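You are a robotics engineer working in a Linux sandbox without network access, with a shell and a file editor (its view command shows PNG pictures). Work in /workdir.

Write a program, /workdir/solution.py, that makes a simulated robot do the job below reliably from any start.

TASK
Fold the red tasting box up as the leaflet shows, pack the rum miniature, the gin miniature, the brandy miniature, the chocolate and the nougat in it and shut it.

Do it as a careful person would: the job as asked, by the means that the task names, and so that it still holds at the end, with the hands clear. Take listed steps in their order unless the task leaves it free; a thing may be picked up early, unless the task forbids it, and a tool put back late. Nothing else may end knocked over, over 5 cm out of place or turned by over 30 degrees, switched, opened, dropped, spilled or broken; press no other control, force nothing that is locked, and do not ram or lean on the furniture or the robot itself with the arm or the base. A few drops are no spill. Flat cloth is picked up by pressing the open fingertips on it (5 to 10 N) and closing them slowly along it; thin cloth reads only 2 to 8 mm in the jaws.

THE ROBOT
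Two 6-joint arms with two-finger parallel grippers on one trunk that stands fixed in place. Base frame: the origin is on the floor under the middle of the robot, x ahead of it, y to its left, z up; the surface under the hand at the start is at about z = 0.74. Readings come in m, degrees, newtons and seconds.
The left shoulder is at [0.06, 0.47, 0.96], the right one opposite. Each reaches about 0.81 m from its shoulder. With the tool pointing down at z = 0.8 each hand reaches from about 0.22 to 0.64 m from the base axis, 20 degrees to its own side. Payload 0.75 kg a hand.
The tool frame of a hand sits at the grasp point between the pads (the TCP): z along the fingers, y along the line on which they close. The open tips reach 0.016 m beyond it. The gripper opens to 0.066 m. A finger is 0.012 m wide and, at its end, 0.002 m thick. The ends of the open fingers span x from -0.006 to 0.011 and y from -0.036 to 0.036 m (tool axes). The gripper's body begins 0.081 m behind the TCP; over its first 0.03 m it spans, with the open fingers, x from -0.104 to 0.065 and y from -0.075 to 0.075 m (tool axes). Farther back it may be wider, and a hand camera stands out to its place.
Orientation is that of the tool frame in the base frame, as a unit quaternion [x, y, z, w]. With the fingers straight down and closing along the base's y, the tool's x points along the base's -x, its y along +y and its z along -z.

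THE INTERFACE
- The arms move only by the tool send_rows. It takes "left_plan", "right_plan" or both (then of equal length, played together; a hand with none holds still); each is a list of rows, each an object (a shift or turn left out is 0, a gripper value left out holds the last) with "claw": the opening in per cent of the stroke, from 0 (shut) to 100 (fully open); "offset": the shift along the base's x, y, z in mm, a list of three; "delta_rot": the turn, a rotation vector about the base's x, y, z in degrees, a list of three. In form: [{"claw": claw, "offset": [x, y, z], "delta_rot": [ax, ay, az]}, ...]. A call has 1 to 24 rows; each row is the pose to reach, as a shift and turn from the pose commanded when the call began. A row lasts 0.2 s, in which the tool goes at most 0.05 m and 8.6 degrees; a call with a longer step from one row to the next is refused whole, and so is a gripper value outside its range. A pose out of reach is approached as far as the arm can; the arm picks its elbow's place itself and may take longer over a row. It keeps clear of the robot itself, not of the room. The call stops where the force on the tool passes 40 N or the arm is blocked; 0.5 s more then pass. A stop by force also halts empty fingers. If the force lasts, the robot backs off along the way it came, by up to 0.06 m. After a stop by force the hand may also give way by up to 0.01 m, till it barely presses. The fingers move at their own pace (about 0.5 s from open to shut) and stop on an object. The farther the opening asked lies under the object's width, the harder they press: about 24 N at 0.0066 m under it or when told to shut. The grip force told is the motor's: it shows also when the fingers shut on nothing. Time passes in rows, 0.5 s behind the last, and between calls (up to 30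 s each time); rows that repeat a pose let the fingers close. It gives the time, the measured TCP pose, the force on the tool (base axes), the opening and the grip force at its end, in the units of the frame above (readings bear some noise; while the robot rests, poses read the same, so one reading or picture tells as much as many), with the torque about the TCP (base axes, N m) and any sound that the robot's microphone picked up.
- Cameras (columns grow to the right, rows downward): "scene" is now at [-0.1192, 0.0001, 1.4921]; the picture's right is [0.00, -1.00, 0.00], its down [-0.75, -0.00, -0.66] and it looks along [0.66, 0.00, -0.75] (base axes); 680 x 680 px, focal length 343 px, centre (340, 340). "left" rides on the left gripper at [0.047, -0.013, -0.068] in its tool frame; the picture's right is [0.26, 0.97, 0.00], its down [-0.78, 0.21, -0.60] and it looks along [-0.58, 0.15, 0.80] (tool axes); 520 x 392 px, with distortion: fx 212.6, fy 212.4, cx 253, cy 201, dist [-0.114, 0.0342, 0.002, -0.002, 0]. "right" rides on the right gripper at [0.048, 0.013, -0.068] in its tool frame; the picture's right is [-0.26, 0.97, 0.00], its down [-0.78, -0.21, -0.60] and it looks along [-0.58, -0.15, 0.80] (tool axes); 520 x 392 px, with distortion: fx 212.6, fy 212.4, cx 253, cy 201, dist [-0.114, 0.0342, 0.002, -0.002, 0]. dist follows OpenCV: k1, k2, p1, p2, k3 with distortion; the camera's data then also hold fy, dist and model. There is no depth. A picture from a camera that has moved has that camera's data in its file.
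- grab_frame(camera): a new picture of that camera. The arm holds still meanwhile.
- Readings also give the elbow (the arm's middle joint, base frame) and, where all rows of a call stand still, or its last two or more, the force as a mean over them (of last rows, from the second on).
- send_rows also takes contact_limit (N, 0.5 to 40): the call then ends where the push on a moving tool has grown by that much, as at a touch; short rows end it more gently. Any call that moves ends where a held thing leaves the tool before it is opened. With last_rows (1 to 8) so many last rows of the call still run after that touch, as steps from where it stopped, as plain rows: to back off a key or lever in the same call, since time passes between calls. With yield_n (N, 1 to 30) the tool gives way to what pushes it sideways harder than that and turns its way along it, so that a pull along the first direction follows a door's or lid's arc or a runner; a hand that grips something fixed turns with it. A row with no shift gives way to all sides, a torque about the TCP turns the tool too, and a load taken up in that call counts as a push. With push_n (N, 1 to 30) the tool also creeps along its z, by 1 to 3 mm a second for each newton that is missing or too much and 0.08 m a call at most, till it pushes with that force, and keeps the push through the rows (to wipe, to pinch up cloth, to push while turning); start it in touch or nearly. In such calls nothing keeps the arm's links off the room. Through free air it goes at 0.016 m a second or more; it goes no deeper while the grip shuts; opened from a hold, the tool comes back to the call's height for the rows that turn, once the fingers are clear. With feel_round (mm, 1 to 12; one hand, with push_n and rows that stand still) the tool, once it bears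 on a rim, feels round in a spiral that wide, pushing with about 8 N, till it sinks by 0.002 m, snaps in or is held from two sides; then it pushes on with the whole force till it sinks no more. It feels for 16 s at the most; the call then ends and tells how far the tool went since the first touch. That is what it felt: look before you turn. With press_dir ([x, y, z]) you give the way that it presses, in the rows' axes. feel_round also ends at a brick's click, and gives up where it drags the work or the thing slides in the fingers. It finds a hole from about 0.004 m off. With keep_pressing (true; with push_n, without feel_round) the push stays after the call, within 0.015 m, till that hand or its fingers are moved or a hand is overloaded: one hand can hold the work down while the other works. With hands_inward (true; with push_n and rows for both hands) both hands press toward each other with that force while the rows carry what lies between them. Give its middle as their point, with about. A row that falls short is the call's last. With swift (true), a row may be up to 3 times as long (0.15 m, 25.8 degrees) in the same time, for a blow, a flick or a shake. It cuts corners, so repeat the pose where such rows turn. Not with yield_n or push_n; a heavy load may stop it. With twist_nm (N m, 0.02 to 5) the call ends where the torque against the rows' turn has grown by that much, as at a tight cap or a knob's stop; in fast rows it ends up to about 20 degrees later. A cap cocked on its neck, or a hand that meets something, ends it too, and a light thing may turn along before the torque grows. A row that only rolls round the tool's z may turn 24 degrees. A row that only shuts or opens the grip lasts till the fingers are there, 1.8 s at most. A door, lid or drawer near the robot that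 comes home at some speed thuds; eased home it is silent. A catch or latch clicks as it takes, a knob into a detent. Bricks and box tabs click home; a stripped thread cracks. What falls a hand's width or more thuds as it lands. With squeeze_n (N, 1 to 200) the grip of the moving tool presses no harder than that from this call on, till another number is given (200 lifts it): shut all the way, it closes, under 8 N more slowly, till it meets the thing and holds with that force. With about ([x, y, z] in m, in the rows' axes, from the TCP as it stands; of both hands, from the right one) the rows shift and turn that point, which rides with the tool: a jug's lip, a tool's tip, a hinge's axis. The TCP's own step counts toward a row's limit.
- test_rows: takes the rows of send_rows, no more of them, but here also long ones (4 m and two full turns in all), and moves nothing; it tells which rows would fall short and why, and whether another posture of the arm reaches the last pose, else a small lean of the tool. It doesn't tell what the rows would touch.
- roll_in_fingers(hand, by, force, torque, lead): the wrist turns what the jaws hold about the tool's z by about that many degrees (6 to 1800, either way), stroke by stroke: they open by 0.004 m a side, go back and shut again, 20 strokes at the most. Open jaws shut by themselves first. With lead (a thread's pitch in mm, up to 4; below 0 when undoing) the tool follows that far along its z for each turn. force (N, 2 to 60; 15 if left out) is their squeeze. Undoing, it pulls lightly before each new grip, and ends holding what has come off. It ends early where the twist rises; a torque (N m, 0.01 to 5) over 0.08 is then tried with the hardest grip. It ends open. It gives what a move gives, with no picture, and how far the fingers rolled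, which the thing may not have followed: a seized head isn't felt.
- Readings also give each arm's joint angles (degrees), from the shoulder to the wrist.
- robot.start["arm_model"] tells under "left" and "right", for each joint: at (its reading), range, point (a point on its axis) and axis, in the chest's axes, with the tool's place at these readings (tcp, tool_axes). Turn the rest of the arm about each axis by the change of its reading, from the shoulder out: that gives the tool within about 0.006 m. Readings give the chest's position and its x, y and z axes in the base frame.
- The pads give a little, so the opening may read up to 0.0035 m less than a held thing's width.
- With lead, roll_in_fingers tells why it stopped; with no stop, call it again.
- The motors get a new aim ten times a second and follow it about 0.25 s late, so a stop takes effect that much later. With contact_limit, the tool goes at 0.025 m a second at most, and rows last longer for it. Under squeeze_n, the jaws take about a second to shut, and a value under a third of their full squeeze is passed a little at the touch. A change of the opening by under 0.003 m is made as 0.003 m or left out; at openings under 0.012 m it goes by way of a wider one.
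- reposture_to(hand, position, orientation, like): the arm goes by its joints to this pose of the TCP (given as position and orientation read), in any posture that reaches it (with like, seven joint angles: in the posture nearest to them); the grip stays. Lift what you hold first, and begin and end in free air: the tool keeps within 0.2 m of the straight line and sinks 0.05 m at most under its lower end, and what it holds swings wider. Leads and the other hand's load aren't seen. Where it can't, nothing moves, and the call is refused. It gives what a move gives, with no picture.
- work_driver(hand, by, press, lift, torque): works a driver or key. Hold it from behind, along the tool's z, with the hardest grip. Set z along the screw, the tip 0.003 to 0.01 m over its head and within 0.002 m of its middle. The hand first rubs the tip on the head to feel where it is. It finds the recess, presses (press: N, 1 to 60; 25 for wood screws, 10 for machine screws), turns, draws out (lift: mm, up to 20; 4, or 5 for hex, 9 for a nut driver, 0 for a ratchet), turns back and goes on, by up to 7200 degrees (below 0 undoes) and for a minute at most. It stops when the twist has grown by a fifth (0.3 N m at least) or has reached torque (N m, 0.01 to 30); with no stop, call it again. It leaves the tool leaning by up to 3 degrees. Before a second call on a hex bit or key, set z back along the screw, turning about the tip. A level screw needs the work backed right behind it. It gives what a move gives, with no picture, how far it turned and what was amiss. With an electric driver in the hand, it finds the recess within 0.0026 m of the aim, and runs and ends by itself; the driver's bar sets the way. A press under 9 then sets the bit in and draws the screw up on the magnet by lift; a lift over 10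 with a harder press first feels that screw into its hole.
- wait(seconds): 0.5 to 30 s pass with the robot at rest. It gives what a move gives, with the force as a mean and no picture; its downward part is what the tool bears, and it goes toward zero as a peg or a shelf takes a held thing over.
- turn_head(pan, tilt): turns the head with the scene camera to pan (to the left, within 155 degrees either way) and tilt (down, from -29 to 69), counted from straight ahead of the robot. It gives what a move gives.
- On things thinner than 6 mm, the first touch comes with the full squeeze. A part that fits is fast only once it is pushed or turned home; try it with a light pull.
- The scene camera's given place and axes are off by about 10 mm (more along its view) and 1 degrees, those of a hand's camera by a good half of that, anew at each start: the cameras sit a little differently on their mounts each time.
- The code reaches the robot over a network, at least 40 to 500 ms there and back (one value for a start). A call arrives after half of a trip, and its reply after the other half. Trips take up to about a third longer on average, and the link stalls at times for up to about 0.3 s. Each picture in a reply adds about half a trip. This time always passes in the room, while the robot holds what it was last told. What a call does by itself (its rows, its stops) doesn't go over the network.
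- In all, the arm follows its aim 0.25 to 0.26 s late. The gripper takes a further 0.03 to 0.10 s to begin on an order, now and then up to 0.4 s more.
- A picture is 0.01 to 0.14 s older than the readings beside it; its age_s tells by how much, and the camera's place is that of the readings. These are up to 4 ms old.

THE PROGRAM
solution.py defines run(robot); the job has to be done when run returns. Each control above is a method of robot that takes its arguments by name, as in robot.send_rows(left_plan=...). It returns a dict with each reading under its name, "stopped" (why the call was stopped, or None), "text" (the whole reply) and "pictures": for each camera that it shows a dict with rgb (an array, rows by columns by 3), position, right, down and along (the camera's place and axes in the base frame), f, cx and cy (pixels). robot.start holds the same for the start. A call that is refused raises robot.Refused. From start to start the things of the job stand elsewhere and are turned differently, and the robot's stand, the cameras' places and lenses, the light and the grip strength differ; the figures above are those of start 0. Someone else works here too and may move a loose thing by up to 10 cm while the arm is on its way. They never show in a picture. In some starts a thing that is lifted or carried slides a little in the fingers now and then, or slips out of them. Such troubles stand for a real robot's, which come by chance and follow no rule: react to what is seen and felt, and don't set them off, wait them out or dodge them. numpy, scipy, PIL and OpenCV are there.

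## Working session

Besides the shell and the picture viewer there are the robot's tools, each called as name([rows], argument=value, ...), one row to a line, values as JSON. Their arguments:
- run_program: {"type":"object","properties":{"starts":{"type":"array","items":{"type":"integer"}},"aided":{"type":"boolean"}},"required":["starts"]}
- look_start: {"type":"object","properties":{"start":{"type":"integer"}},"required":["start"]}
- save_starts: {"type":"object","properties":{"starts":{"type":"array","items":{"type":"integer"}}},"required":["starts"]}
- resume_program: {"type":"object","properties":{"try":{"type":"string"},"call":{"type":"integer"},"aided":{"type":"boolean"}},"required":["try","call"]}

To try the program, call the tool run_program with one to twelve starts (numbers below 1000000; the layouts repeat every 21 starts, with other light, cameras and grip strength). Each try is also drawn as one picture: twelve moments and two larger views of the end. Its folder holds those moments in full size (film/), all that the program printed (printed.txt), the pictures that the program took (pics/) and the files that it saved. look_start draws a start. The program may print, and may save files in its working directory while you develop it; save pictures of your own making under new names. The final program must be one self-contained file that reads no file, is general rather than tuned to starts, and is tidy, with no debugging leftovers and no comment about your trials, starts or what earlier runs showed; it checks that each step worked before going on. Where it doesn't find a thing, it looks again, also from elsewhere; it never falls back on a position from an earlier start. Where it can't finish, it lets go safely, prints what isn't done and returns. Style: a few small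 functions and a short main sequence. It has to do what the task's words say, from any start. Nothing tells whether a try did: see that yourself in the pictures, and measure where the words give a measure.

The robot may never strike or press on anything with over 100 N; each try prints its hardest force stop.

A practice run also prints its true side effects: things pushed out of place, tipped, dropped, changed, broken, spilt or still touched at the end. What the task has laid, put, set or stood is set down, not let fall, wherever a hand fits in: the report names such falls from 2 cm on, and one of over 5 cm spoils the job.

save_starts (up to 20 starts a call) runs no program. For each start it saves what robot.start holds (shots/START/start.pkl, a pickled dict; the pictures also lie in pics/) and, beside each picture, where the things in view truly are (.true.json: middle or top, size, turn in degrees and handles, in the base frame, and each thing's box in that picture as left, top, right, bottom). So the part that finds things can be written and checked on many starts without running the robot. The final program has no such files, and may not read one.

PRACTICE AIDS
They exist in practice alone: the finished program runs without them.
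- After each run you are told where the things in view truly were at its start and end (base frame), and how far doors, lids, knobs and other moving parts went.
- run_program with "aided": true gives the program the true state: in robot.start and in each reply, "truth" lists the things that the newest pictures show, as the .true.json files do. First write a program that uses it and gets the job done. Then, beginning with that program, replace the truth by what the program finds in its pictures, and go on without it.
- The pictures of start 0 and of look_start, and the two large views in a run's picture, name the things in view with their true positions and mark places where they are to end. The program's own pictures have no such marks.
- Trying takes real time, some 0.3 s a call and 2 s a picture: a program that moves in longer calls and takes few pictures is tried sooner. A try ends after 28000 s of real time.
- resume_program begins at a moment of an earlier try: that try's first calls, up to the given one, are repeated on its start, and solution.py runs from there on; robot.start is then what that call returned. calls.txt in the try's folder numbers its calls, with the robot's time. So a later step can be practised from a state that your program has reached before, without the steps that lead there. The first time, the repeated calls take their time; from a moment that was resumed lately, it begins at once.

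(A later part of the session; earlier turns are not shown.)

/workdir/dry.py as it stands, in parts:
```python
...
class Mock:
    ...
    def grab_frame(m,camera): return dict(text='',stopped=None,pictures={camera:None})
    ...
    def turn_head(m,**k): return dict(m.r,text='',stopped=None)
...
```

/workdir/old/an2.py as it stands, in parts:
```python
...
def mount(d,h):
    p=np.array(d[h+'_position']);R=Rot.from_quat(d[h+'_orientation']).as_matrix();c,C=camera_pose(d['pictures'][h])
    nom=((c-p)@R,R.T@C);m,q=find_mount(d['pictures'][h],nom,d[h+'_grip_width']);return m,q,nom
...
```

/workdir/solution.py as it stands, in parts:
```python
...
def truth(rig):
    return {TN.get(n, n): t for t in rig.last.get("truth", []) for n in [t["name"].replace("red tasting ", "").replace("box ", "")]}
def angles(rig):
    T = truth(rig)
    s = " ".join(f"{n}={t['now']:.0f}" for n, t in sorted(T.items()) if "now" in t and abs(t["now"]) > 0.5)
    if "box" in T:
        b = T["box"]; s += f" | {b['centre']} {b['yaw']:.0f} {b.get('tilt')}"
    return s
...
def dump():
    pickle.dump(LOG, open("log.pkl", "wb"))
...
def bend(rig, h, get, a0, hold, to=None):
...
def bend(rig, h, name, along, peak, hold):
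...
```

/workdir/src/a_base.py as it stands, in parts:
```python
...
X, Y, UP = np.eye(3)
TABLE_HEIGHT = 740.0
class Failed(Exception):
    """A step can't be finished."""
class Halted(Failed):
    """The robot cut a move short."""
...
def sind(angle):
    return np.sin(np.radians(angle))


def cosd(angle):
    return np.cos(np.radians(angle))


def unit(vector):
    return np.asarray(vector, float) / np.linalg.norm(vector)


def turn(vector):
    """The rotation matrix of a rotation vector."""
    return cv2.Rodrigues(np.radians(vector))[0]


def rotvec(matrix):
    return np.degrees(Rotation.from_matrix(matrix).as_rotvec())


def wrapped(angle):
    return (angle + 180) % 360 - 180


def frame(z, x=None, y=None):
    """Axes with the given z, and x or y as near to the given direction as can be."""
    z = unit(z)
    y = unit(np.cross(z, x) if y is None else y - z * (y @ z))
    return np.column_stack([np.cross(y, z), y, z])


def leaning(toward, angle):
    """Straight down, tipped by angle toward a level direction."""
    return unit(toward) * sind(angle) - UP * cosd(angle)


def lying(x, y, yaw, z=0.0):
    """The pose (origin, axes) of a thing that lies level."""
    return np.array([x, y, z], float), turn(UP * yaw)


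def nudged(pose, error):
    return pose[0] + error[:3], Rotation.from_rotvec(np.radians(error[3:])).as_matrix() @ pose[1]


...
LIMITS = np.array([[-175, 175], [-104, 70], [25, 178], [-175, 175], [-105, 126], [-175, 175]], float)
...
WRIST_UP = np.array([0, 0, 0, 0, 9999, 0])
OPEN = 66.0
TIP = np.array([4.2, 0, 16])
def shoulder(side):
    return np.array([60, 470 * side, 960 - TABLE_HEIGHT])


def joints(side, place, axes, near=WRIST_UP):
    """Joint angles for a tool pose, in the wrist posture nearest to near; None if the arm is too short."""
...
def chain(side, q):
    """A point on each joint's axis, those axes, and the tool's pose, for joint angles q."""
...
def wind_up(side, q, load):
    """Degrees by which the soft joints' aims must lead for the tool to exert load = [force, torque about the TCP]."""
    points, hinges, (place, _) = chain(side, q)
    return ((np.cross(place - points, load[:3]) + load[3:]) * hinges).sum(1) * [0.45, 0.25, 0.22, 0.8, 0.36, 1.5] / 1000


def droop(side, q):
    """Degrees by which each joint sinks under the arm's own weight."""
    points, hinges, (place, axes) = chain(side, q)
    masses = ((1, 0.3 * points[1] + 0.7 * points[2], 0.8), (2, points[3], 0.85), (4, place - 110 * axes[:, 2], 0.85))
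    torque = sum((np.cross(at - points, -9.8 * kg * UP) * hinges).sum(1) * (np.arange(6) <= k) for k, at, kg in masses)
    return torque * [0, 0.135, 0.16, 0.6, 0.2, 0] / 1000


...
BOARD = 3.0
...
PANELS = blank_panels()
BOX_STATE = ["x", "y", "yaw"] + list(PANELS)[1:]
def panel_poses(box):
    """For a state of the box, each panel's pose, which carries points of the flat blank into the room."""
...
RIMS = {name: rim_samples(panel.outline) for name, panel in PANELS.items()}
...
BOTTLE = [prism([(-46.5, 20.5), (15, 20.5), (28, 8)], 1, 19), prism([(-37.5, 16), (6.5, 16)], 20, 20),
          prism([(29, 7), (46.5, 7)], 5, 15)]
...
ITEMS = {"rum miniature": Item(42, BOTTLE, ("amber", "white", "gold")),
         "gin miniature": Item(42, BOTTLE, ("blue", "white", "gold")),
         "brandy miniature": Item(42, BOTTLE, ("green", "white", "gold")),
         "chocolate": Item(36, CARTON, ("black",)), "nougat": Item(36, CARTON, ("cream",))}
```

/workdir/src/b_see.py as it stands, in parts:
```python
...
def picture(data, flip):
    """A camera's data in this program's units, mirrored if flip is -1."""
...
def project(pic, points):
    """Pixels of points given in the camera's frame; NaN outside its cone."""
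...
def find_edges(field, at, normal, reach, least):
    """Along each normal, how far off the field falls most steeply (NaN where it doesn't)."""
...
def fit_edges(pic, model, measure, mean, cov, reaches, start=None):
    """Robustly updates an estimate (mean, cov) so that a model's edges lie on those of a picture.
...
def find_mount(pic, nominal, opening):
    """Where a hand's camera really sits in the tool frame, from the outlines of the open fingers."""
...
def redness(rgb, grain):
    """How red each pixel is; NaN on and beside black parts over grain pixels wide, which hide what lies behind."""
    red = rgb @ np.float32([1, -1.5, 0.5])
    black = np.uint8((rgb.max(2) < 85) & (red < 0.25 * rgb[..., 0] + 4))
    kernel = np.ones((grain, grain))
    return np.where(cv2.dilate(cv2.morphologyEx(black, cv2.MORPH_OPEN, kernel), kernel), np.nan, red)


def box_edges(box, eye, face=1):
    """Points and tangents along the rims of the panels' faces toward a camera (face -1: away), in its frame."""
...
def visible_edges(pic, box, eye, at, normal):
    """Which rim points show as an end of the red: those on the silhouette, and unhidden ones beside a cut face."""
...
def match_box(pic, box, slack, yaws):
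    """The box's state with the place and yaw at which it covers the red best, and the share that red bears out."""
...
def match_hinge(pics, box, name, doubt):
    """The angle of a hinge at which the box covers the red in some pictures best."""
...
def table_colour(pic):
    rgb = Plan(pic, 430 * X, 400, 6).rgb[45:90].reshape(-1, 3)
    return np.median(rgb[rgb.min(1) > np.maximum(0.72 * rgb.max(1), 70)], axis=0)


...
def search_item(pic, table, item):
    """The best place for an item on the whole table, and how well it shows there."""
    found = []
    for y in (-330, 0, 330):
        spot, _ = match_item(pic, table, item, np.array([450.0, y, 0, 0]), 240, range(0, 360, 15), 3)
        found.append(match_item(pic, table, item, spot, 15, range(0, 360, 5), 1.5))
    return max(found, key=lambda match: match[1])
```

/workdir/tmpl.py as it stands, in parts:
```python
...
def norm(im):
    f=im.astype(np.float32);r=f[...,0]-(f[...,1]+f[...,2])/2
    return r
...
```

```bash
cd /workdir && cat > src/c_rig.py <<'E'


# ------------------------------------------------------------------------------------------------ moving
# An aim: a true tool pose (in the box's frame unless on_box is false), an opening, and the load the tool is to exert.
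Aim = namedtuple("Aim", "place axes opening load on_box", defaults=(None, np.zeros(6), True))
JOINT_FRICTION = np.array([0.22, 0.87, 0.55, 0.25, 0.15, 0.38])
GRIPPER_BODY = np.array([(x, y, -81) for x in (-104, -20, 65) for y in (-75, 0, 75)] + [(65, -30, -55), (65, 30, -55)])
BASE_PLATE_EDGE, BASE_PLATE_TOP = 190, 93


def tip_aim(point, axes, opening=0.0, finger=0, force=(0, 0, 0), twist=(0, 0, 0)):
    """The aim that puts a fingertip (finger 1 or -1; 0 is midway between them) at a point, pushing with a force."""
    lever = axes @ (TIP + Y * finger * opening / 2)
    return Aim(point - lever, axes, opening, np.r_[force, np.cross(lever, force) + twist])


def placed(aim, pose):
    """An aim given in a thing's frame, in the room."""
    origin, axes = pose
    return Aim(origin + axes @ aim.place, axes @ aim.axes, aim.opening, (aim.load.reshape(2, 3) @ axes.T).ravel(), False)


def shifted(aim, by):
    return aim._replace(place=aim.place + by, load=np.zeros(6))


def opened(aim, opening, rows=3):
    """Rows that stay at an aim while the fingers move."""
    return [aim._replace(opening=opening)] * rows


def in_short_steps(start, rows):
    steps, (place, axes) = [], start
    for to, to_axes, opening in rows:
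        spin = rotvec(to_axes @ axes.T)
        n = int(max(np.linalg.norm(to - place) / 47, np.linalg.norm(spin) / 8.2)) + 1
        steps += [(place + t * (to - place), turn(t * spin) @ axes, opening) for t in np.arange(1, n + 1) / n]
        place, axes = to, to_axes
    return steps


class Arm:
    """One arm: its readings, and moves of its true tool pose that allow for its errors, droop and friction."""

    def __init__(self, rig, name, part):
        self.rig, self.name, self.part = rig, name, part
        self.side = rig.flip * (1 if name == "left" else -1)
        self.read(rig.robot.start)
        self.sent, self.aim = self.told, Aim(*self.told, self.width, on_box=False)
        self.lead, self.bias, self.seen_at = np.zeros(6), droop(self.side, self.q), self.q
        pic = picture(rig.robot.start["pictures"][name], rig.flip)
        self.nominal = (pic.pose[0] - self.told[0]) @ self.told[1], self.told[1].T @ pic.pose[1]
        self.mount, self.table = find_mount(pic, self.nominal, self.width), table_colour(pic)

    def read(self, reply):
        mirror = np.array([1, self.rig.flip, 1])
        self.told = (1000 * mirror * reply[self.name + "_position"] - TABLE_HEIGHT * UP,
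                     Rotation.from_quat(reply[self.name + "_orientation"]).as_matrix() * np.outer(mirror, mirror))
        self.q = self.exact_angles(self.told, np.delete(reply[self.name + "_joint angles"], 2), 0.3)
        self.width, self.grip = 1000 * reply[self.name + "_grip_width"], reply[self.name + "_grasp_force"]

    def exact_angles(self, pose, rough, within_degrees):
        q = joints(self.side, *pose, rough)
        return rough if q is None or np.abs(q - rough).max() > within_degrees else q

    def true_pose(self, q, x):
        place, axes = chain(self.side, q + x[self.part][:6])[2]
        return place + x[self.part][6:], axes

    def here(self):
        return Aim(*self.true_pose(self.q, self.rig.x), self.aim.opening, on_box=False)

    def motor_angles(self, aim, near):
        error = self.rig.x[self.part]
        q = joints(self.side, aim.place - error[6:], aim.axes, near + error[:6])
        if q is None:
            raise Failed(f"the {self.name} arm is too short")
        return q - error[:6]

    def room(self, *aims):
        """Roughly how many mm the worst of some aims keeps from the joints' ends and the robot's base plate."""
        margins = []
        for aim in map(self.rig.in_room, aims):
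            try:
                q = self.motor_angles(aim, WRIST_UP)
            except Failed:
                return -200
            q = q + wind_up(self.side, q, aim.load) - droop(self.side, q) + self.bias
            body = aim.place + GRIPPER_BODY @ aim.axes.T
            plate = np.maximum(body[:, 0] - BASE_PLATE_EDGE, body[:, 2] - BASE_PLATE_TOP).min() - 12
            margins.append(min(plate, 3 * np.minimum(q - LIMITS[:, 0], LIMITS[:, 1] - q).min()) - 0.02 * abs(q[5]))
        return min(margins)

    def rows(self, path, step, swing):
        """Poses to command so that the true tool follows a path."""
        rows, q = [], self.motor_angles(self.aim, self.q)
        for aim in map(self.rig.in_room, path):
            last, aim = self.aim, aim._replace(opening=self.aim.opening) if aim.opening is None else aim
            spin = rotvec(aim.axes @ last.axes.T)
            n = int(max(np.linalg.norm(aim.place - last.place) / step, np.linalg.norm(spin) / swing,
                        np.linalg.norm((aim.load - last.load)[:3]) / 5)) + 1
            for t in np.arange(1, n + 1) / n:
                place, opening, load = ((1 - t) * last[k] + t * aim[k] for k in (0, 2, 3))
                before, q = q, self.motor_angles(Aim(place, turn(t * spin) @ last.axes), q)
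                self.lead = np.clip(self.lead + 10 * (q - before), -JOINT_FRICTION, JOINT_FRICTION)
                give = wind_up(self.side, q, load) - droop(self.side, q) + self.bias + self.lead
                rows.append((*chain(self.side, q + give)[2], opening))
            self.aim = aim
        return rows

    def message(self, rows):
        flip = self.rig.flip
        return [{"offset": ((place - self.sent[0]) * [1, flip, 1]).tolist(),
                 "delta_rot": (rotvec(axes @ self.sent[1].T) * [flip, 1, flip]).tolist(),
                 "claw": float(np.clip(100 * opening / OPEN, 0, 100))} for place, axes, opening in rows]

    def work(self, *path, **options):
        """Follows a path on which the hand may touch something."""
        self.rig.move({self: path}, **options)

    def go(self, *path, **options):
        """Follows a path through free air, and learns from where the arm comes to rest."""
        before = self.q
        if self.rig.move({self: path}, **options):
            miss = self.motor_angles(self.aim, self.q) - self.q
            self.bias = self.bias + miss * np.where(np.abs(self.q - before) > 0.15, [0.5, 0.7, 0.5, 0.4, 0.4, 0.4], 0.2)

    def settle(self, aim, within_mm=1.5):
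        for _ in range(5):
            self.go(aim, step=6, swing=2)
            if np.linalg.norm(self.here().place - self.aim.place) < within_mm:
                break

    def reachable(self, aim):
        """An aim drawn toward the shoulder as far as the arm needs."""
        inward = 5 * unit((shoulder(self.side) - aim.place) * (X + Y))
        while np.linalg.norm(aim.place - 200 * aim.axes[:, 2] - shoulder(self.side)) > 585:
            aim = shifted(aim, inward)
        return aim

    def travel(self, aim, height=110, **options):
        """Goes to an aim, crossing with the TCP at a height or over it and the wrist turning within its range."""
        aim = self.rig.in_room(aim)
        if np.linalg.norm((aim.place - self.aim.place)[:2]) < 30 and np.linalg.norm(rotvec(aim.axes @ self.aim.axes.T)) < 50:
            return self.go(aim, **options)
        start, end = (self.reachable(shifted(a, UP * max(0, height - a.place[2]))) for a in (self.aim, aim))
        first, last = self.motor_angles(start, self.q), self.motor_angles(end, WRIST_UP)
        way = [self.reachable(end._replace(place=(1 - t) * start.place + t * end.place,
                                           axes=self.true_pose((1 - t) * first + t * last, self.rig.x)[1]))
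               for t in (0.25, 0.5, 0.75, 1)]
        self.go(start, *way, aim, **options)

    def let_go(self, opening=OPEN, rise=60):
        """Eases off, opens the fingers and rises."""
        here = shifted(self.here(), 2 * UP)
        self.work(here, *opened(here, opening))
        self.work(self.reachable(shifted(self.aim, rise * UP)), step=15, squeeze_n=200)

    def step_aside(self, height=110):
        home = np.array([330, 420 * self.side, 260])
        if np.linalg.norm(self.aim.place - home) > 1:
            self.travel(Aim(home, frame(-UP, x=-X), OPEN, on_box=False), height)

    def eye(self, pic):
        """The true pose of this hand's camera for a picture, as a function of the estimate."""
        axes = pic.pose[1] @ self.nominal[1].T
        q = self.exact_angles((pic.pose[0] - axes @ self.nominal[0], axes), self.q, 2)

        def pose(x):
            place, axes = self.true_pose(q, x)
            return place + axes @ self.mount[0], axes @ self.mount[1]
        return pose


class Rig:
    """The robot, with a running estimate x of the box's state and of the arms' and the scene camera's errors."""

    def __init__(self, robot):
        n = len(BOX_STATE)
        self.robot, self.clicks, self.spots, self.unsure = robot, 0, {}, {}
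        self.flip, box, self.table = find_blank(robot)
        self.x = np.r_[box, np.zeros(24)]
        arm_doubt = [1, 1, 1.5, 2.5, 2.5, 3, 4, 4, 3]
        self.cov = np.diag(np.square(np.r_[30, 30, 4, [0.1] * (n - 3), arm_doubt, arm_doubt, [10] * 3, [0.8] * 3]))
        self.arms = Arm(self, "left", slice(n, n + 9)), Arm(self, "right", slice(n + 9, n + 18))
        self.left, self.right = self.arms[::self.flip]

    @property
    def box(self):
        return self.x[:len(BOX_STATE)]

    def angle(self, hinge):
        return self.x[BOX_STATE.index(hinge)]

    def in_room(self, aim):
        return placed(aim, lying(*self.box[:3])) if aim.on_box else aim

    def call(self, control, **arguments):
        reply = getattr(self.robot, control)(**arguments)
        self.clicks += "".join(re.findall("heard:.*", reply["text"])).count("click")
        for arm in self.arms if "left_position" in reply else ():
            arm.read(reply)
        return reply

    def wait(self, seconds):
        self.call("wait", seconds=seconds)

    def move(self, paths, step=30, swing=6, **options):
        """Plays each arm's path; false if a pose was out of reach. Goes on where card only slid through the fingers."""
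        plans, reached, slips = {arm: arm.rows(path, step, swing) for arm, path in paths.items()}, True, 0
        while any(plans.values()):
            plans = {arm: in_short_steps(arm.sent, rows) for arm, rows in plans.items()}
            n = max(map(len, plans.values()))
            plans = {arm: rows + rows[-1:] * (n - len(rows)) for arm, rows in plans.items()}
            reply = self.call("send_rows", **{arm.name + "_plan": arm.message(rows[:24]) for arm, rows in plans.items()}, **options)
            if reply["stopped"]:
                done, slips = int(re.search(r"\d+|$", reply["stopped"])[0] or 1) - 1, slips + 1
                plans = {arm: plans[arm][done:] if arm in plans else [(*arm.sent, arm.aim.opening)] for arm in self.arms}
                for arm in self.arms:
                    arm.sent = arm.told
                if "held thing" not in reply["stopped"] or slips > 6:
                    for arm in self.arms:
                        arm.aim = arm.here()._replace(opening=plans[arm][0][2])
                    raise Halted(reply["stopped"])
                continue
            for arm, rows in plans.items():
                short = f"{arm.name} hand out of reach" in reply["text"]
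                arm.sent, reached = arm.told if short else rows[:24][-1][:2], reached and not short
            plans = {arm: rows[24:] for arm, rows in plans.items()}
        return reached

    def look(self, arm=None):
        """A picture from a hand's camera or the scene camera, and that camera's pose as a function of the estimate."""
        camera = arm.name if arm else "scene"
        pic = picture(self.call("grab_frame", camera=camera)["pictures"][camera], self.flip)
        eye = arm.eye(pic) if arm else lambda x: nudged(pic.pose, x[-6:])
        return pic._replace(pose=eye(self.x)), eye

    def forget(self, name, value, doubt):
        i = BOX_STATE.index(name)
        self.cov[i], self.cov[:, i] = 0, 0
        self.x[i], self.cov[i, i] = value, doubt ** 2

    def expect(self, angles, doubt):
        """Notes the angles that some hinges should now have; a large doubt has the next look search for them."""
        for name, angle in angles.items():
            self.forget(name, angle, min(doubt, 6))
            if doubt > 6:
                self.unsure[name] = doubt

    def fit(self, pic, eye, reaches, arm=None):
        """Updates the estimate from the box's edges in a picture."""
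        if arm:
            moved, arm.seen_at = min(1, np.abs(arm.q - arm.seen_at).max() / 15 + 0.1), arm.q
            self.cov[arm.part, arm.part] += moved * np.diag(np.square([0.03] * 3 + [0.12] * 3 + [0.5] * 3))
        field, n = redness(pic.rgb, 7 if arm else 3), len(BOX_STATE)

        def measure(x, at, normal, reach):
            return np.where(visible_edges(pic, x[:n], eye(x), at, normal), find_edges(field, at, normal, reach, 18), np.nan)

        self.x, self.cov = fit_edges(pic, lambda x: box_edges(x[:n], eye(x)), measure, self.x, self.cov, reaches)

    def follow(self, arm=None, slack=120):
        """Finds the box anew with the scene camera and, if an arm is given, with its camera too."""
        views = [self.look(), *([self.look(arm)] if arm else [])]
        box, share = match_box(views[0][0], self.box, slack, np.arange(-slack // 4, slack // 4 + 1, 1.5))
        if share < 0.15:
            raise Failed("the box is out of sight")
        for name, value, doubt in zip(BOX_STATE, box, (8, 8, 3)):
            self.forget(name, value, doubt)
        self.fit(*views[0], (5, 3, 2))
        while self.unsure:
            name, doubt = self.unsure.popitem()
            self.forget(name, match_hinge([pic for pic, _ in views], self.box, name, doubt), 6)
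        if arm:
            self.fit(*views[1], (12, 7, 4, 2.5, 2), arm)


def find_blank(robot):
    """Whether to mirror (-1) or not (1), the flat blank's state, and the table's colour in the scene camera."""
    data, middle = robot.start["pictures"]["scene"], np.r_[400, np.zeros(len(BOX_STATE) - 1)]
    for pan in (0, 25, -25, 0):
        box, share = match_box(picture(data, 1), middle, 300, range(0, 360, 4))
        if share > 0.5:
            flip = 1 if cosd(box[2]) > 0 else -1
            box[1:3] = flip * box[1], wrapped(box[2] if flip > 0 else 180 - box[2])
            return flip, box, table_colour(picture(data, flip))
        robot.turn_head(pan=pan, tilt=55)
        data = robot.grab_frame(camera="scene")["pictures"]["scene"]
    raise Failed("the flat box isn't to be seen")


def calibrate(rig):
    """Learns the arms' and cameras' errors by looking at the flat blank from several sides."""
    for arm in rig.arms:
        arm.step_aside()
    rig.follow()
    for arm in rig.arms:
        out = arm.side * Y
        views = ((400, 200, 220, frame(-UP, x=out)), (330, 110, 150, frame(-UP, x=-X)),
                 (380, 120, 120, frame(leaning(-out, 35), x=-X)), (450, 140, 120, frame(-UP, x=X + out)),
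                 (370, 80, 130, frame(leaning(-X, 25), x=out)), (370, 60, 110, frame(-UP, x=-out - X / 2)))
        for k, (x, y, z, axes) in enumerate(views):
            arm.travel(Aim(x * X + y * out + z * UP, axes, OPEN, on_box=False))
            if k == 0:
                rig.follow()
            rig.fit(*rig.look(arm), (30, 22, 14, 8, 4, 2.5, 2)[min(k, 2):], arm)
        arm.step_aside()
E
cat > src/d_fold.py <<'E'


# ------------------------------------------------------------------------------------------------ folding
Crease = namedtuple("Crease", "at out facing width")
GRIP_REACH = 20


def near(a, b, mm, degrees):
    """Whether two places (x, y, yaw, ...) are about the same."""
    return np.hypot(a[0] - b[0], a[1] - b[1]) < mm and abs(wrapped(a[2] - b[2])) < degrees


def clear_view(rig, but=None, height=110):
    for arm in rig.arms:
        if arm is not but:
            arm.step_aside(height)


def bring(rig, x, y, mm=10):
    """Slides the box under two fingertips to a place, square to the robot."""
    goal, spots = (x, y, 0), [(rig.right, -35), (rig.left, 35)] + [(rig.left, 130)] * int(rig.angle("back") < 5)
    for _ in range(7):
        if near(rig.box, goal, mm, 3.5):
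            return
        options = [(arm, tip_aim(np.array([across, along, BOARD]), frame(-UP, x=arm.side * Y), OPEN, force=-15 * UP))
                   for arm, along in spots for across in (-30, 0, 30)]
        arm, press = max(options, key=lambda o: min(o[0].room(o[1], placed(o[1], lying(*goal))), 15) + 2 * (o[0] is rig.right))
        clear_view(rig, arm)
        arm.travel(shifted(press, 65 * UP))
        before = rig.box[:3].copy()
        rig.follow(arm)
        if near(rig.box, before, 15, 10):
            arm.go(shifted(press, 4 * UP))
            arm.work(press)
            end = placed(press, lying(*goal))
            drag = 5 * (end.place - arm.aim.place) / (np.linalg.norm(end.place - arm.aim.place) + 10)
            arm.work(end._replace(load=end.load + np.r_[drag, 0, 0, 0]), step=10, swing=2)
            arm.let_go()
            rig.follow()
    raise Failed("the box won't slide to its place")


def straddle(crease, inset, tilt, opening, rise=0.0, press=0.0, shove=0.0, twist=0.0):
    """The hand across a crease: one fingertip on the board inset from it, the hand's body tilted inward."""
    axes = frame(leaning(crease.out, tilt), x=crease.facing)
    return tip_aim(crease.at - inset * crease.out + UP * (BOARD / 2 + rise + 2.4 * sind(tilt)), axes, opening,
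                   -np.sign(axes[:, 1] @ crease.out), -press * UP - shove * crease.out, twist * np.cross(crease.out, UP))


def pinch(crease, angle, press, twist=0.0):
    """The shut hand over the edge of a panel that stands at angle, pressing its crease down."""
    along = crease.out * cosd(angle) + UP * sind(angle)
    return tip_aim(crease.at + GRIP_REACH * along, frame(-along, x=crease.facing), force=-press * UP,
                   twist=np.cross(twist * crease.out + GRIP_REACH * press * along, UP))


def crease_of(arm, name, along):
    """The crease of a panel that lies flat, at a point along it, with the hand turned the easier way round."""
    _, at, out, outline = PANELS["rim" if name == "inner" else name]
    run, width = np.abs(np.cross(out, UP)), 53 if name == "inner" else ((outline - at) @ out).max()
    return max((Crease(at + along * run + BOARD / 2 * UP, out, s * run, width) for s in (1, -1)),
               key=lambda crease: arm.room(straddle(crease, 0, 0, OPEN), straddle(crease, 0, 45, OPEN)))


def prise(rig, arm, crease, angle):
    """Pins the board beside a crease with one fingertip and levers the panel's edge up with the other."""
    opening, tilt = 9 + crease.width * cosd(angle), -3 if angle < 6 else 0
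    arm.go(straddle(crease, 5, 0, opening, 25))
    arm.settle(straddle(crease, 5, tilt / 2, opening, 4), 1.2)
    down = straddle(crease, 5, tilt, opening, press=20, shove=2)
    down = down._replace(load=down.load * [1, 1, 1, 0.6, 0.6, 0.6])
    arm.work(down, down, *opened(down, 0), squeeze_n=13)
    for tilt in (14, 28, 42):
        arm.work(*opened(straddle(crease, 0, tilt, arm.width, press=21, shove=5, twist=250), 0, 1), swing=2.5)
        if arm.grip < 4 or arm.width < 8:
            return
    rig.wait(3)


def overbend(rig, arm, crease, angle, seconds):
    """Takes a raised panel by its faces and holds it bent far over, so that it springs back to nearly upright."""
    reach = crease.width * cosd(angle)
    opening, inset = min(OPEN, 16 + abs(reach)), 6 + max(0, -reach) - 12 * max(0, cosd(angle))
    arm.go(straddle(crease, inset, 0, opening, 55))
    arm.settle(straddle(crease, inset, 0, opening, GRIP_REACH * sind(angle) - 1.5), 1.2)
    arm.work(*opened(arm.aim, 0), squeeze_n=200)
    arm.work(pinch(crease, 90, 4, 100), *[pinch(crease, a, 7, 200) for a in (105, 120, 137)], swing=4)
    rig.wait(seconds)
    arm.work(pinch(crease, 115, 4), pinch(crease, 92, 2))


def fold_up(rig, arm, name, along, station, enough, seconds=0):
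    """Raises a flat panel, with the box at a station, till it stays at least at the angle enough."""
    for _ in range(10):
        bring(rig, *station)
        clear_view(rig, arm)
        crease = crease_of(arm, name, along)
        hover = straddle(crease, 5, 0, 50, 58)
        if np.linalg.norm(rig.in_room(hover).place - arm.aim.place) > 30:
            arm.travel(hover)
            rig.follow(arm)
        if not near(rig.box, (*station[:2], 0), 30, 8):
            continue
        bending = rig.angle(name) > 20
        try:
            overbend(rig, arm, crease, rig.angle(name), seconds) if bending else prise(rig, arm, crease, rig.angle(name))
        except Halted:
            pass
        arm.let_go(40 if bending else OPEN, 45)
        arm.travel(hover)
        rig.expect({name: 80 if bending else 22}, 25)
        rig.follow(arm)
        if rig.angle(name) > enough:
            return
    raise Failed(f"the {name} won't stay up")


def hold_down(arm, point, axes, opening, newtons):
    press = tip_aim(np.array(point, float), axes, opening, force=-newtons * UP)
    arm.travel(shifted(press, 80 * UP))
    arm.go(shifted(press, 4 * UP))
    arm.work(press)


def fold_sides(rig):
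    fold_up(rig, rig.right, "near side", -20, (412, -70, 14), 72, 15)
    fold_up(rig, rig.right, "far side", -30, (335, -100, 16), 72, 15)


def on_ear(side, end, flip, angle, opening, rise=0.0, off=0.0):
    """The hand over the top edge of an ear that has swung in by angle."""
    along = np.array([-side * sind(angle), end * cosd(angle), 0])
    return tip_aim([side * (101.5 + off), end * 73.5, 32 + rise] + 35 * along, frame(-UP, x=flip * along), opening)


def fold_ear(rig, arm, side, end):
    """Takes an ear by its faces and swings it in, well past square; false if it wasn't in the fingers throughout."""
    flip = max((1, -1), key=lambda f: arm.room(*[on_ear(side, end, f, a, 0) for a in range(0, 151, 15)]))
    arm.travel(on_ear(side, end, flip, 0, 34, 45, 5))
    rig.follow(arm)
    arm.settle(on_ear(side, end, flip, 0, 34, 24, 5), 2)
    arm.work(on_ear(side, end, flip, 0, 34, 0, 5), *opened(on_ear(side, end, flip, 0, 0, 0, 4), 0), squeeze_n=20)
    held = arm.width > 1
    if held:
        arm.work(*[on_ear(side, end, flip, a, 0) for a in range(10, 151, 20)], swing=7)
        rig.wait(5)
        held = arm.width > 1
        arm.work(*[on_ear(side, end, flip, a, 0) for a in (130, 110, 90)], swing=7)
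    arm.let_go(30, 55)
    return held


def fold_ears(rig):
    bring(rig, 348, -8)
    for arm, holder, end, word, along in ((rig.right, rig.left, -1, "front", 200), (rig.left, rig.right, 1, "back", -150)):
        arm.step_aside()
        hold_down(holder, (10, along, BOARD), frame(-UP, x=holder.side * Y), OPEN, 12)
        for side, tag in ((1, "far"), (-1, "near")):
            if not any(fold_ear(rig, arm, side, end) for _ in range(3)):
                raise Failed(f"the {tag} {word} ear won't fold")
            rig.expect({f"{tag} {word} ear": 86}, 5)
        holder.let_go()
    clear_view(rig)
    rig.follow()


def at_front(x, u, z, lean, opening, finger, force=(0, 0)):
    """A fingertip u inside the front crease and z over it; finger 1 is the one toward the lid."""
    return tip_aim(np.array([x, u - 76.5, z + BOARD / 2]), frame(leaning(Y, lean), x=-X), opening, finger, (0, *force))


def fork(upper, lower, force):
    """The two fingertips at two points (u, z) about the front wall."""
    gap = np.subtract(upper, lower)
    return at_front(60, *upper, np.degrees(np.arctan2(gap[1], gap[0])), np.hypot(*gap), 1, force)


def raise_front(rig, arm):
    """Hooks a finger under the inner wall's raised edge and sweeps the front wall upright."""
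    arm.travel(at_front(0, -125, 60, 48, 60, -1))
    arm.go(at_front(0, -120, 9, 48, 60, -1))
    arm.settle(at_front(0, -112, 3, 48, 60, -1), 1.2)
    arm.work(*[at_front(0, u, z, lean, 60, -1, force) for u, z, lean, force in (
        (-70, 4, 48, (2, 0)), (-58, 22, 52, (3, 4)), (-40, 40, 55, (5, 4)), (-18, 48, 55, (5, 1)), (-5, 50, 55, (5, 0)))], step=10)
    rig.wait(3)
    arm.work(at_front(0, -50, 62, 55, 60, -1), at_front(0, -105, 80, 55, 60, -1), at_front(30, -115, 60, 55, 0, -1), step=20)


def roll_over(rig, arm, holder):
    """Holds the front wall upright with one finger and rolls the inner wall over it with the other."""
    arm.go(at_front(60, -100, 24, 55, 0, -1), at_front(60, -60, 22, 55, 0, -1), step=20)
    arm.work(at_front(60, -28, 28, 60, 0, -1, (3, 2)), at_front(60, -12, 36, 65, 0, -1, (6, 0)),
             at_front(60, -12, 36, 65, 42, -1, (6, 0)), fork((20, 72), (-6, 36), (5, -3)), step=6)
    for upper, lower, force in (((33, 58), (-7, 34), (3, -9)), ((24, 52), (-11, 32), (-5, -10)), ((22, 38), (-9, 28), (-3, -10))):
        arm.work(fork(upper, lower, force), step=6)
    holder.let_go(0, 100)
    holder.go(shifted(holder.aim, 100 * Y))
    arm.work(fork((20, 23), (-5, 20), (0, -10)), step=4)
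    arm.work(fork((13, 13), (-4, 13), (0, -6)), step=4)


def on_ridge(x, u, newtons):
    return tip_aim(np.array([x, u - 76.5, 54]), frame(leaning(X - 0.2 * Y, 11), x=Y), force=newtons * (0.06 * Y - UP))


def latch(rig, arm, presser):
    """Presses on the rolled wall's ridge while the fingers stroke the inner wall down, till its tabs click."""
    clicks, pinching = rig.clicks, arm.aim._replace(opening=0)
    presser.travel(shifted(on_ridge(-72, 4, 0), [-20, 50, 35]))
    presser.settle(shifted(on_ridge(-72, 4, 0), 20 * UP), 2)
    arm.work(*[pinching] * 8, squeeze_n=9)
    presser.settle(shifted(on_ridge(-72, 4, 0), 7 * UP))
    for newtons in (26, 30, 33):
        arm.work(*[pinching] * 6, squeeze_n=3)
        presser.work(*[on_ridge(-72, 4, f) for f in (5, 10, 14, 18, 21, 24, newtons - 1, newtons, newtons, newtons)])
        rig.wait(4)
        arm.work(shifted(pinching, -6 * UP)._replace(load=np.r_[-12 * UP, 0, 0, 0]), step=2, squeeze_n=7)
        if rig.clicks > clicks:
            break
        arm.work(pinching._replace(opening=14), pinching._replace(opening=14))
    arm.work(*opened(pinching, 30), squeeze_n=200)
    presser.work(shifted(on_ridge(-72, 4, 0), 10 * UP), shifted(on_ridge(-72, 4, 0), [-20, 50, 35]))
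    return rig.clicks > clicks


def fold_front(rig):
    arm, holder, station = rig.right, rig.left, (360, 22)
    fold_up(rig, arm, "inner", 0, (*station, 20), 12)
    bring(rig, *station)
    for _ in range(3):
        try:
            arm.travel(at_front(0, -135, 70, 48, 60, -1))
            hold_down(holder, (0, 15, BOARD), frame(leaning(-Y, 30), x=-Y), 40, 14)
            rig.follow(slack=40)
            if rig.angle("front") < 20:
                raise_front(rig, arm)
            roll_over(rig, arm, holder)
            latched = latch(rig, arm, holder)
        except Halted:
            latched = False
            holder.let_go()
        arm.let_go()
        clear_view(rig, height=150)
        rig.expect({name: 88 for name in BOX_STATE if name.endswith(("side", "ear"))}, 3)
        rig.expect({"front": 90, "rim": 82, "inner": 98} if latched else {"front": 60, "rim": 35, "inner": 65}, 2 if latched else 6)
        rig.follow()
        if latched:
            hold_down(arm, (0, -68, 51), frame(-UP, x=-Y), 0, 18)
            arm.let_go(0)
            return rig.expect({"rim": 89, "inner": 90}, 1)
    raise Failed("the inner wall's tabs won't click into their slots")


def crease_wings_and_flap(rig):
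    for name, along, station in (("far wing", 10, (360, 15, 30)), ("flap", 0, (365, 10, 35)), ("near wing", 10, (412, 5, 14))):
        fold_up(rig, rig.left, name, along, station, 70, 8)


def lid_point(back, lid, r, off=0.0, x=0.0):
    """A point r from the lid's crease and off outside its middle plane, the lid's direction and its outward normal."""
    wall, along, outward = (Y * cosd(a) + UP * sind(a) for a in (back, back + lid, back + lid - 90))
    return [x, 76.5, BOARD / 2] + 47.5 * wall + r * along + off * outward, along, outward


def on_wing(flip, back, opening, rise=0.0, pull=0.0, lid=0.0):
    """The fingers on the near wing's faces, which pivots in them as the back wall rises."""
    point, along, outward = lid_point(back, lid, 105, 0, -97.3)
    up, slant = -outward * sind(81) - X * cosd(81), 90 - 0.67 * back - lid
    behind = cosd(slant) * along + sind(slant) * up
    return tip_aim(point + 25 * up + rise * behind, frame(-behind, y=flip * np.cross(along, up)), opening, force=pull * along)


def raise_back(rig):
    """Lifts the lid by its near wing, keeping it taut so that the back wall's crease takes the whole bend."""
    arm, holder = rig.left, rig.right
    for _ in range(3):
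        bring(rig, 362, 24)
        start = rig.angle("back")
        flip = max((1, -1), key=lambda f: arm.room(*[on_wing(f, a, 0) for a in (0, 45, 90)]))
        arm.travel(on_wing(flip, start, 30, 50), 110 + 2 * start)
        hold_down(holder, (20, 10, BOARD), frame(leaning(Y, 20), x=Y), 40, 12)
        rig.follow(arm, 40)
        try:
            arm.settle(on_wing(flip, start, 30), 2)
            arm.work(*opened(arm.aim, 0, 5), squeeze_n=16)
            arm.work(*[on_wing(flip, a, 0, pull=3) for a in np.linspace(start, 90, 10)], on_wing(flip, 90, 0, pull=3, lid=3), step=15)
            rig.wait(5)
            arm.work(*[on_wing(flip, a, 0) for a in (80, 70, 60, 50)], step=15)
        except Halted:
            pass
        arm.work(*opened(arm.aim, 25), arm.reachable(shifted(arm.aim._replace(opening=25), -50 * arm.aim.axes[:, 2])), step=15, squeeze_n=200)
        arm.step_aside(230)
        holder.let_go(40)
        holder.step_aside()
        rig.expect({"back": 42}, 25)
        rig.expect({"lid": 1}, 2)
        rig.follow()
        if rig.angle("back") > 30:
            return
    raise Failed("the back wall won't stay up")
E
cat > src/e_pack.py <<'E'


# ------------------------------------------------------------------------------------------------ packing
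# A spot is (x, y, yaw, z) of an item's underside. The bottles lie side by side and the sweets on the outer two.
IN_BOX = {"rum miniature": (54, 0, 90, BOARD), "gin miniature": (-54, 0, 90, BOARD), "brandy miniature": (0, 0, 90, BOARD),
          "chocolate": (50, -4, 90, BOARD + 20), "nougat": (-50, -4, 90, BOARD + 20)}


def spot_in_box(rig, name):
    origin, axes = lying(*rig.box[:3])
    x, y, yaw, z = IN_BOX[name]
    return np.r_[(origin + axes @ [x, y, 0])[:2], rig.box[2] + yaw, z]


def axis_points(spot):
    return spot[:2] + np.outer([-30, 0, 30], [cosd(spot[2]), sind(spot[2])])


def survey(rig, names):
    """Looks for items with the scene camera, and for those it doesn't show with the hands' cameras."""
    clear_view(rig, height=230)
    missing = list(names)
    for arm, x in ((None, 0), (None, 0), (rig.left, 330), (rig.right, 330), (rig.left, 450), (rig.right, 450)):
        if arm:
            arm.travel(Aim(np.array([x, 280 * arm.side, 280]), frame(leaning(-X, 30), x=-X), OPEN, on_box=False), 230)
        pic, _ = rig.look(arm)
        for name in missing[:]:
            spot, score = search_item(pic, arm.table if arm else rig.table, ITEMS[name])
            if score > 0.33:
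                rig.spots[name] = spot
                missing.remove(name)
        clear_view(rig, height=230)
        if not missing:
            return
    raise Failed(f"the {missing[0]} isn't to be seen")


def sight(rig, arm, name, spot, slack):
    """Where a hand's camera shows an item that should be near a spot under its fingers."""
    pic, _ = rig.look(arm)
    jaws = arm.here()[:2], arm.width
    for slack, yaws, cell in ((slack, np.arange(-slack, slack + 1, 4), 2), (5, np.arange(-4, 5), 1)):
        spot, score = match_item(pic, arm.table, ITEMS[name], spot, slack, yaws, cell, jaws)
    if score < 0.35:
        raise Failed(f"the {name} isn't where it was")
    return spot


def plan_carry(arm, item, spot, goals, rolls):
    """The grasp (in the item's frame) and the goal that leave the arm room enough with the least lean."""
    def option(goal, flip, pitch, roll):
        grasp = tip_aim(np.array([-10 * (item.solids is BOTTLE), 0, 6 + 22 * abs(sind(roll))]),
                        turn(roll * X) @ frame(leaning(X, pitch), x=flip * X), item.width + 22)
        room = arm.room(*[placed(shifted(grasp, rise * UP), lying(*s)) for s in (spot, goal) for rise in (0, 55)])
        return min(room, 15) + 0.01 * room - 0.3 * abs(pitch) - 0.5 * abs(roll), grasp, goal

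    return max((option(goal, flip, pitch, roll) for goal in goals for flip in (1, -1) for pitch in (0, -12, 12, -24, 24)
                for roll in rolls), key=lambda o: o[0])[1:]


def take(rig, arm, name, goals, rolls):
    """Grips an item after a look from just above it; gives the grasp and the goal that go together."""
    item = ITEMS[name]
    for _ in range(3):
        planned = rig.spots[name]
        grasp, goal = plan_carry(arm, item, planned, goals, rolls)
        arm.travel(placed(shifted(grasp, 55 * UP), lying(*planned)), 110 + 3 * rig.angle("back") * (arm is rig.left))
        rig.spots[name] = sight(rig, arm, name, planned, 32)
        if near(rig.spots[name], planned, 12, 12):
            break
    down = placed(grasp, lying(*rig.spots[name]))
    arm.settle(shifted(down, 24 * UP), 2)
    arm.settle(down)
    arm.work(*opened(down, 0, 6), squeeze_n=200 if item.solids is BOTTLE else 6)
    check_held(arm, name)
    return grasp._replace(opening=0), goal


def check_held(arm, name):
    if abs(arm.width - ITEMS[name].width + 1) > 6:
        raise Failed(f"the {name} isn't in the fingers")


def carry(rig, name, goals, rolls, clearance, hover):
    """Carries an item to one of some spots, its underside at clearance on the way, and sets it down there."""
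    arm = rig.left if rig.spots[name][1] > 0 else rig.right
    clear_view(rig, arm, 230)
    try:
        grasp, goal = take(rig, arm, name, goals, rolls)
        arm.go(shifted(arm.aim, 25 * UP), step=12)
        check_held(arm, name)
        over = goal + [0, 0, 0, hover - goal[3]]
        height = grasp.place[2] + (clearance[arm is rig.left])
        arm.travel(placed(grasp, lying(*over)), height, step=20)
        check_held(arm, name)
        slid = (sight(rig, arm, name, over, 20)[:2] - over[:2]) + (arm.aim.place - arm.here().place)[:2]
        down = shifted(placed(grasp, lying(*goal)), [*-slid, 0])
        arm.settle(shifted(down, (hover - goal[3]) * UP))
        arm.work(down, shifted(down, -1.5 * UP), step=8)
        arm.work(*opened(arm.aim, ITEMS[name].width + 7))
        arm.work(shifted(arm.aim, 55 * UP), step=10, squeeze_n=200)
        arm.work(*opened(arm.aim, 60, 2))
        rig.spots[name] = sight(rig, arm, name, goal, 24)
    except Failed:
        set_down(arm)
        survey(rig, [name])


def set_down(arm):
    """Lowers what a hand still holds till it bears on something, and lets go."""
    if arm.grip > 3 and arm.width > 20 and arm.aim.opening < 10:
        try:
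            arm.work(shifted(arm.here(), (18 - arm.here().place[2]) * UP), step=5, contact_limit=5)
        except Halted:
            pass
    arm.let_go()


def out_of_the_way(spot):
    return abs(spot[1]) > 412 and 305 < spot[0] < 585


def parking_spots(rig, name):
    """A free place beside the work, on the item's side, either way round."""
    spot = rig.spots[name]
    others = np.vstack([axis_points(s) for other, s in rig.spots.items() if other != name])
    board = np.vstack([RIMS[k][0] @ axes.T + origin for k, (origin, axes) in panel_poses(rig.box).items()])[:, :2]

    def merit(place):
        gaps = [np.linalg.norm(axis_points(place)[:, None] - points, axis=2).min() for points in (others, board)]
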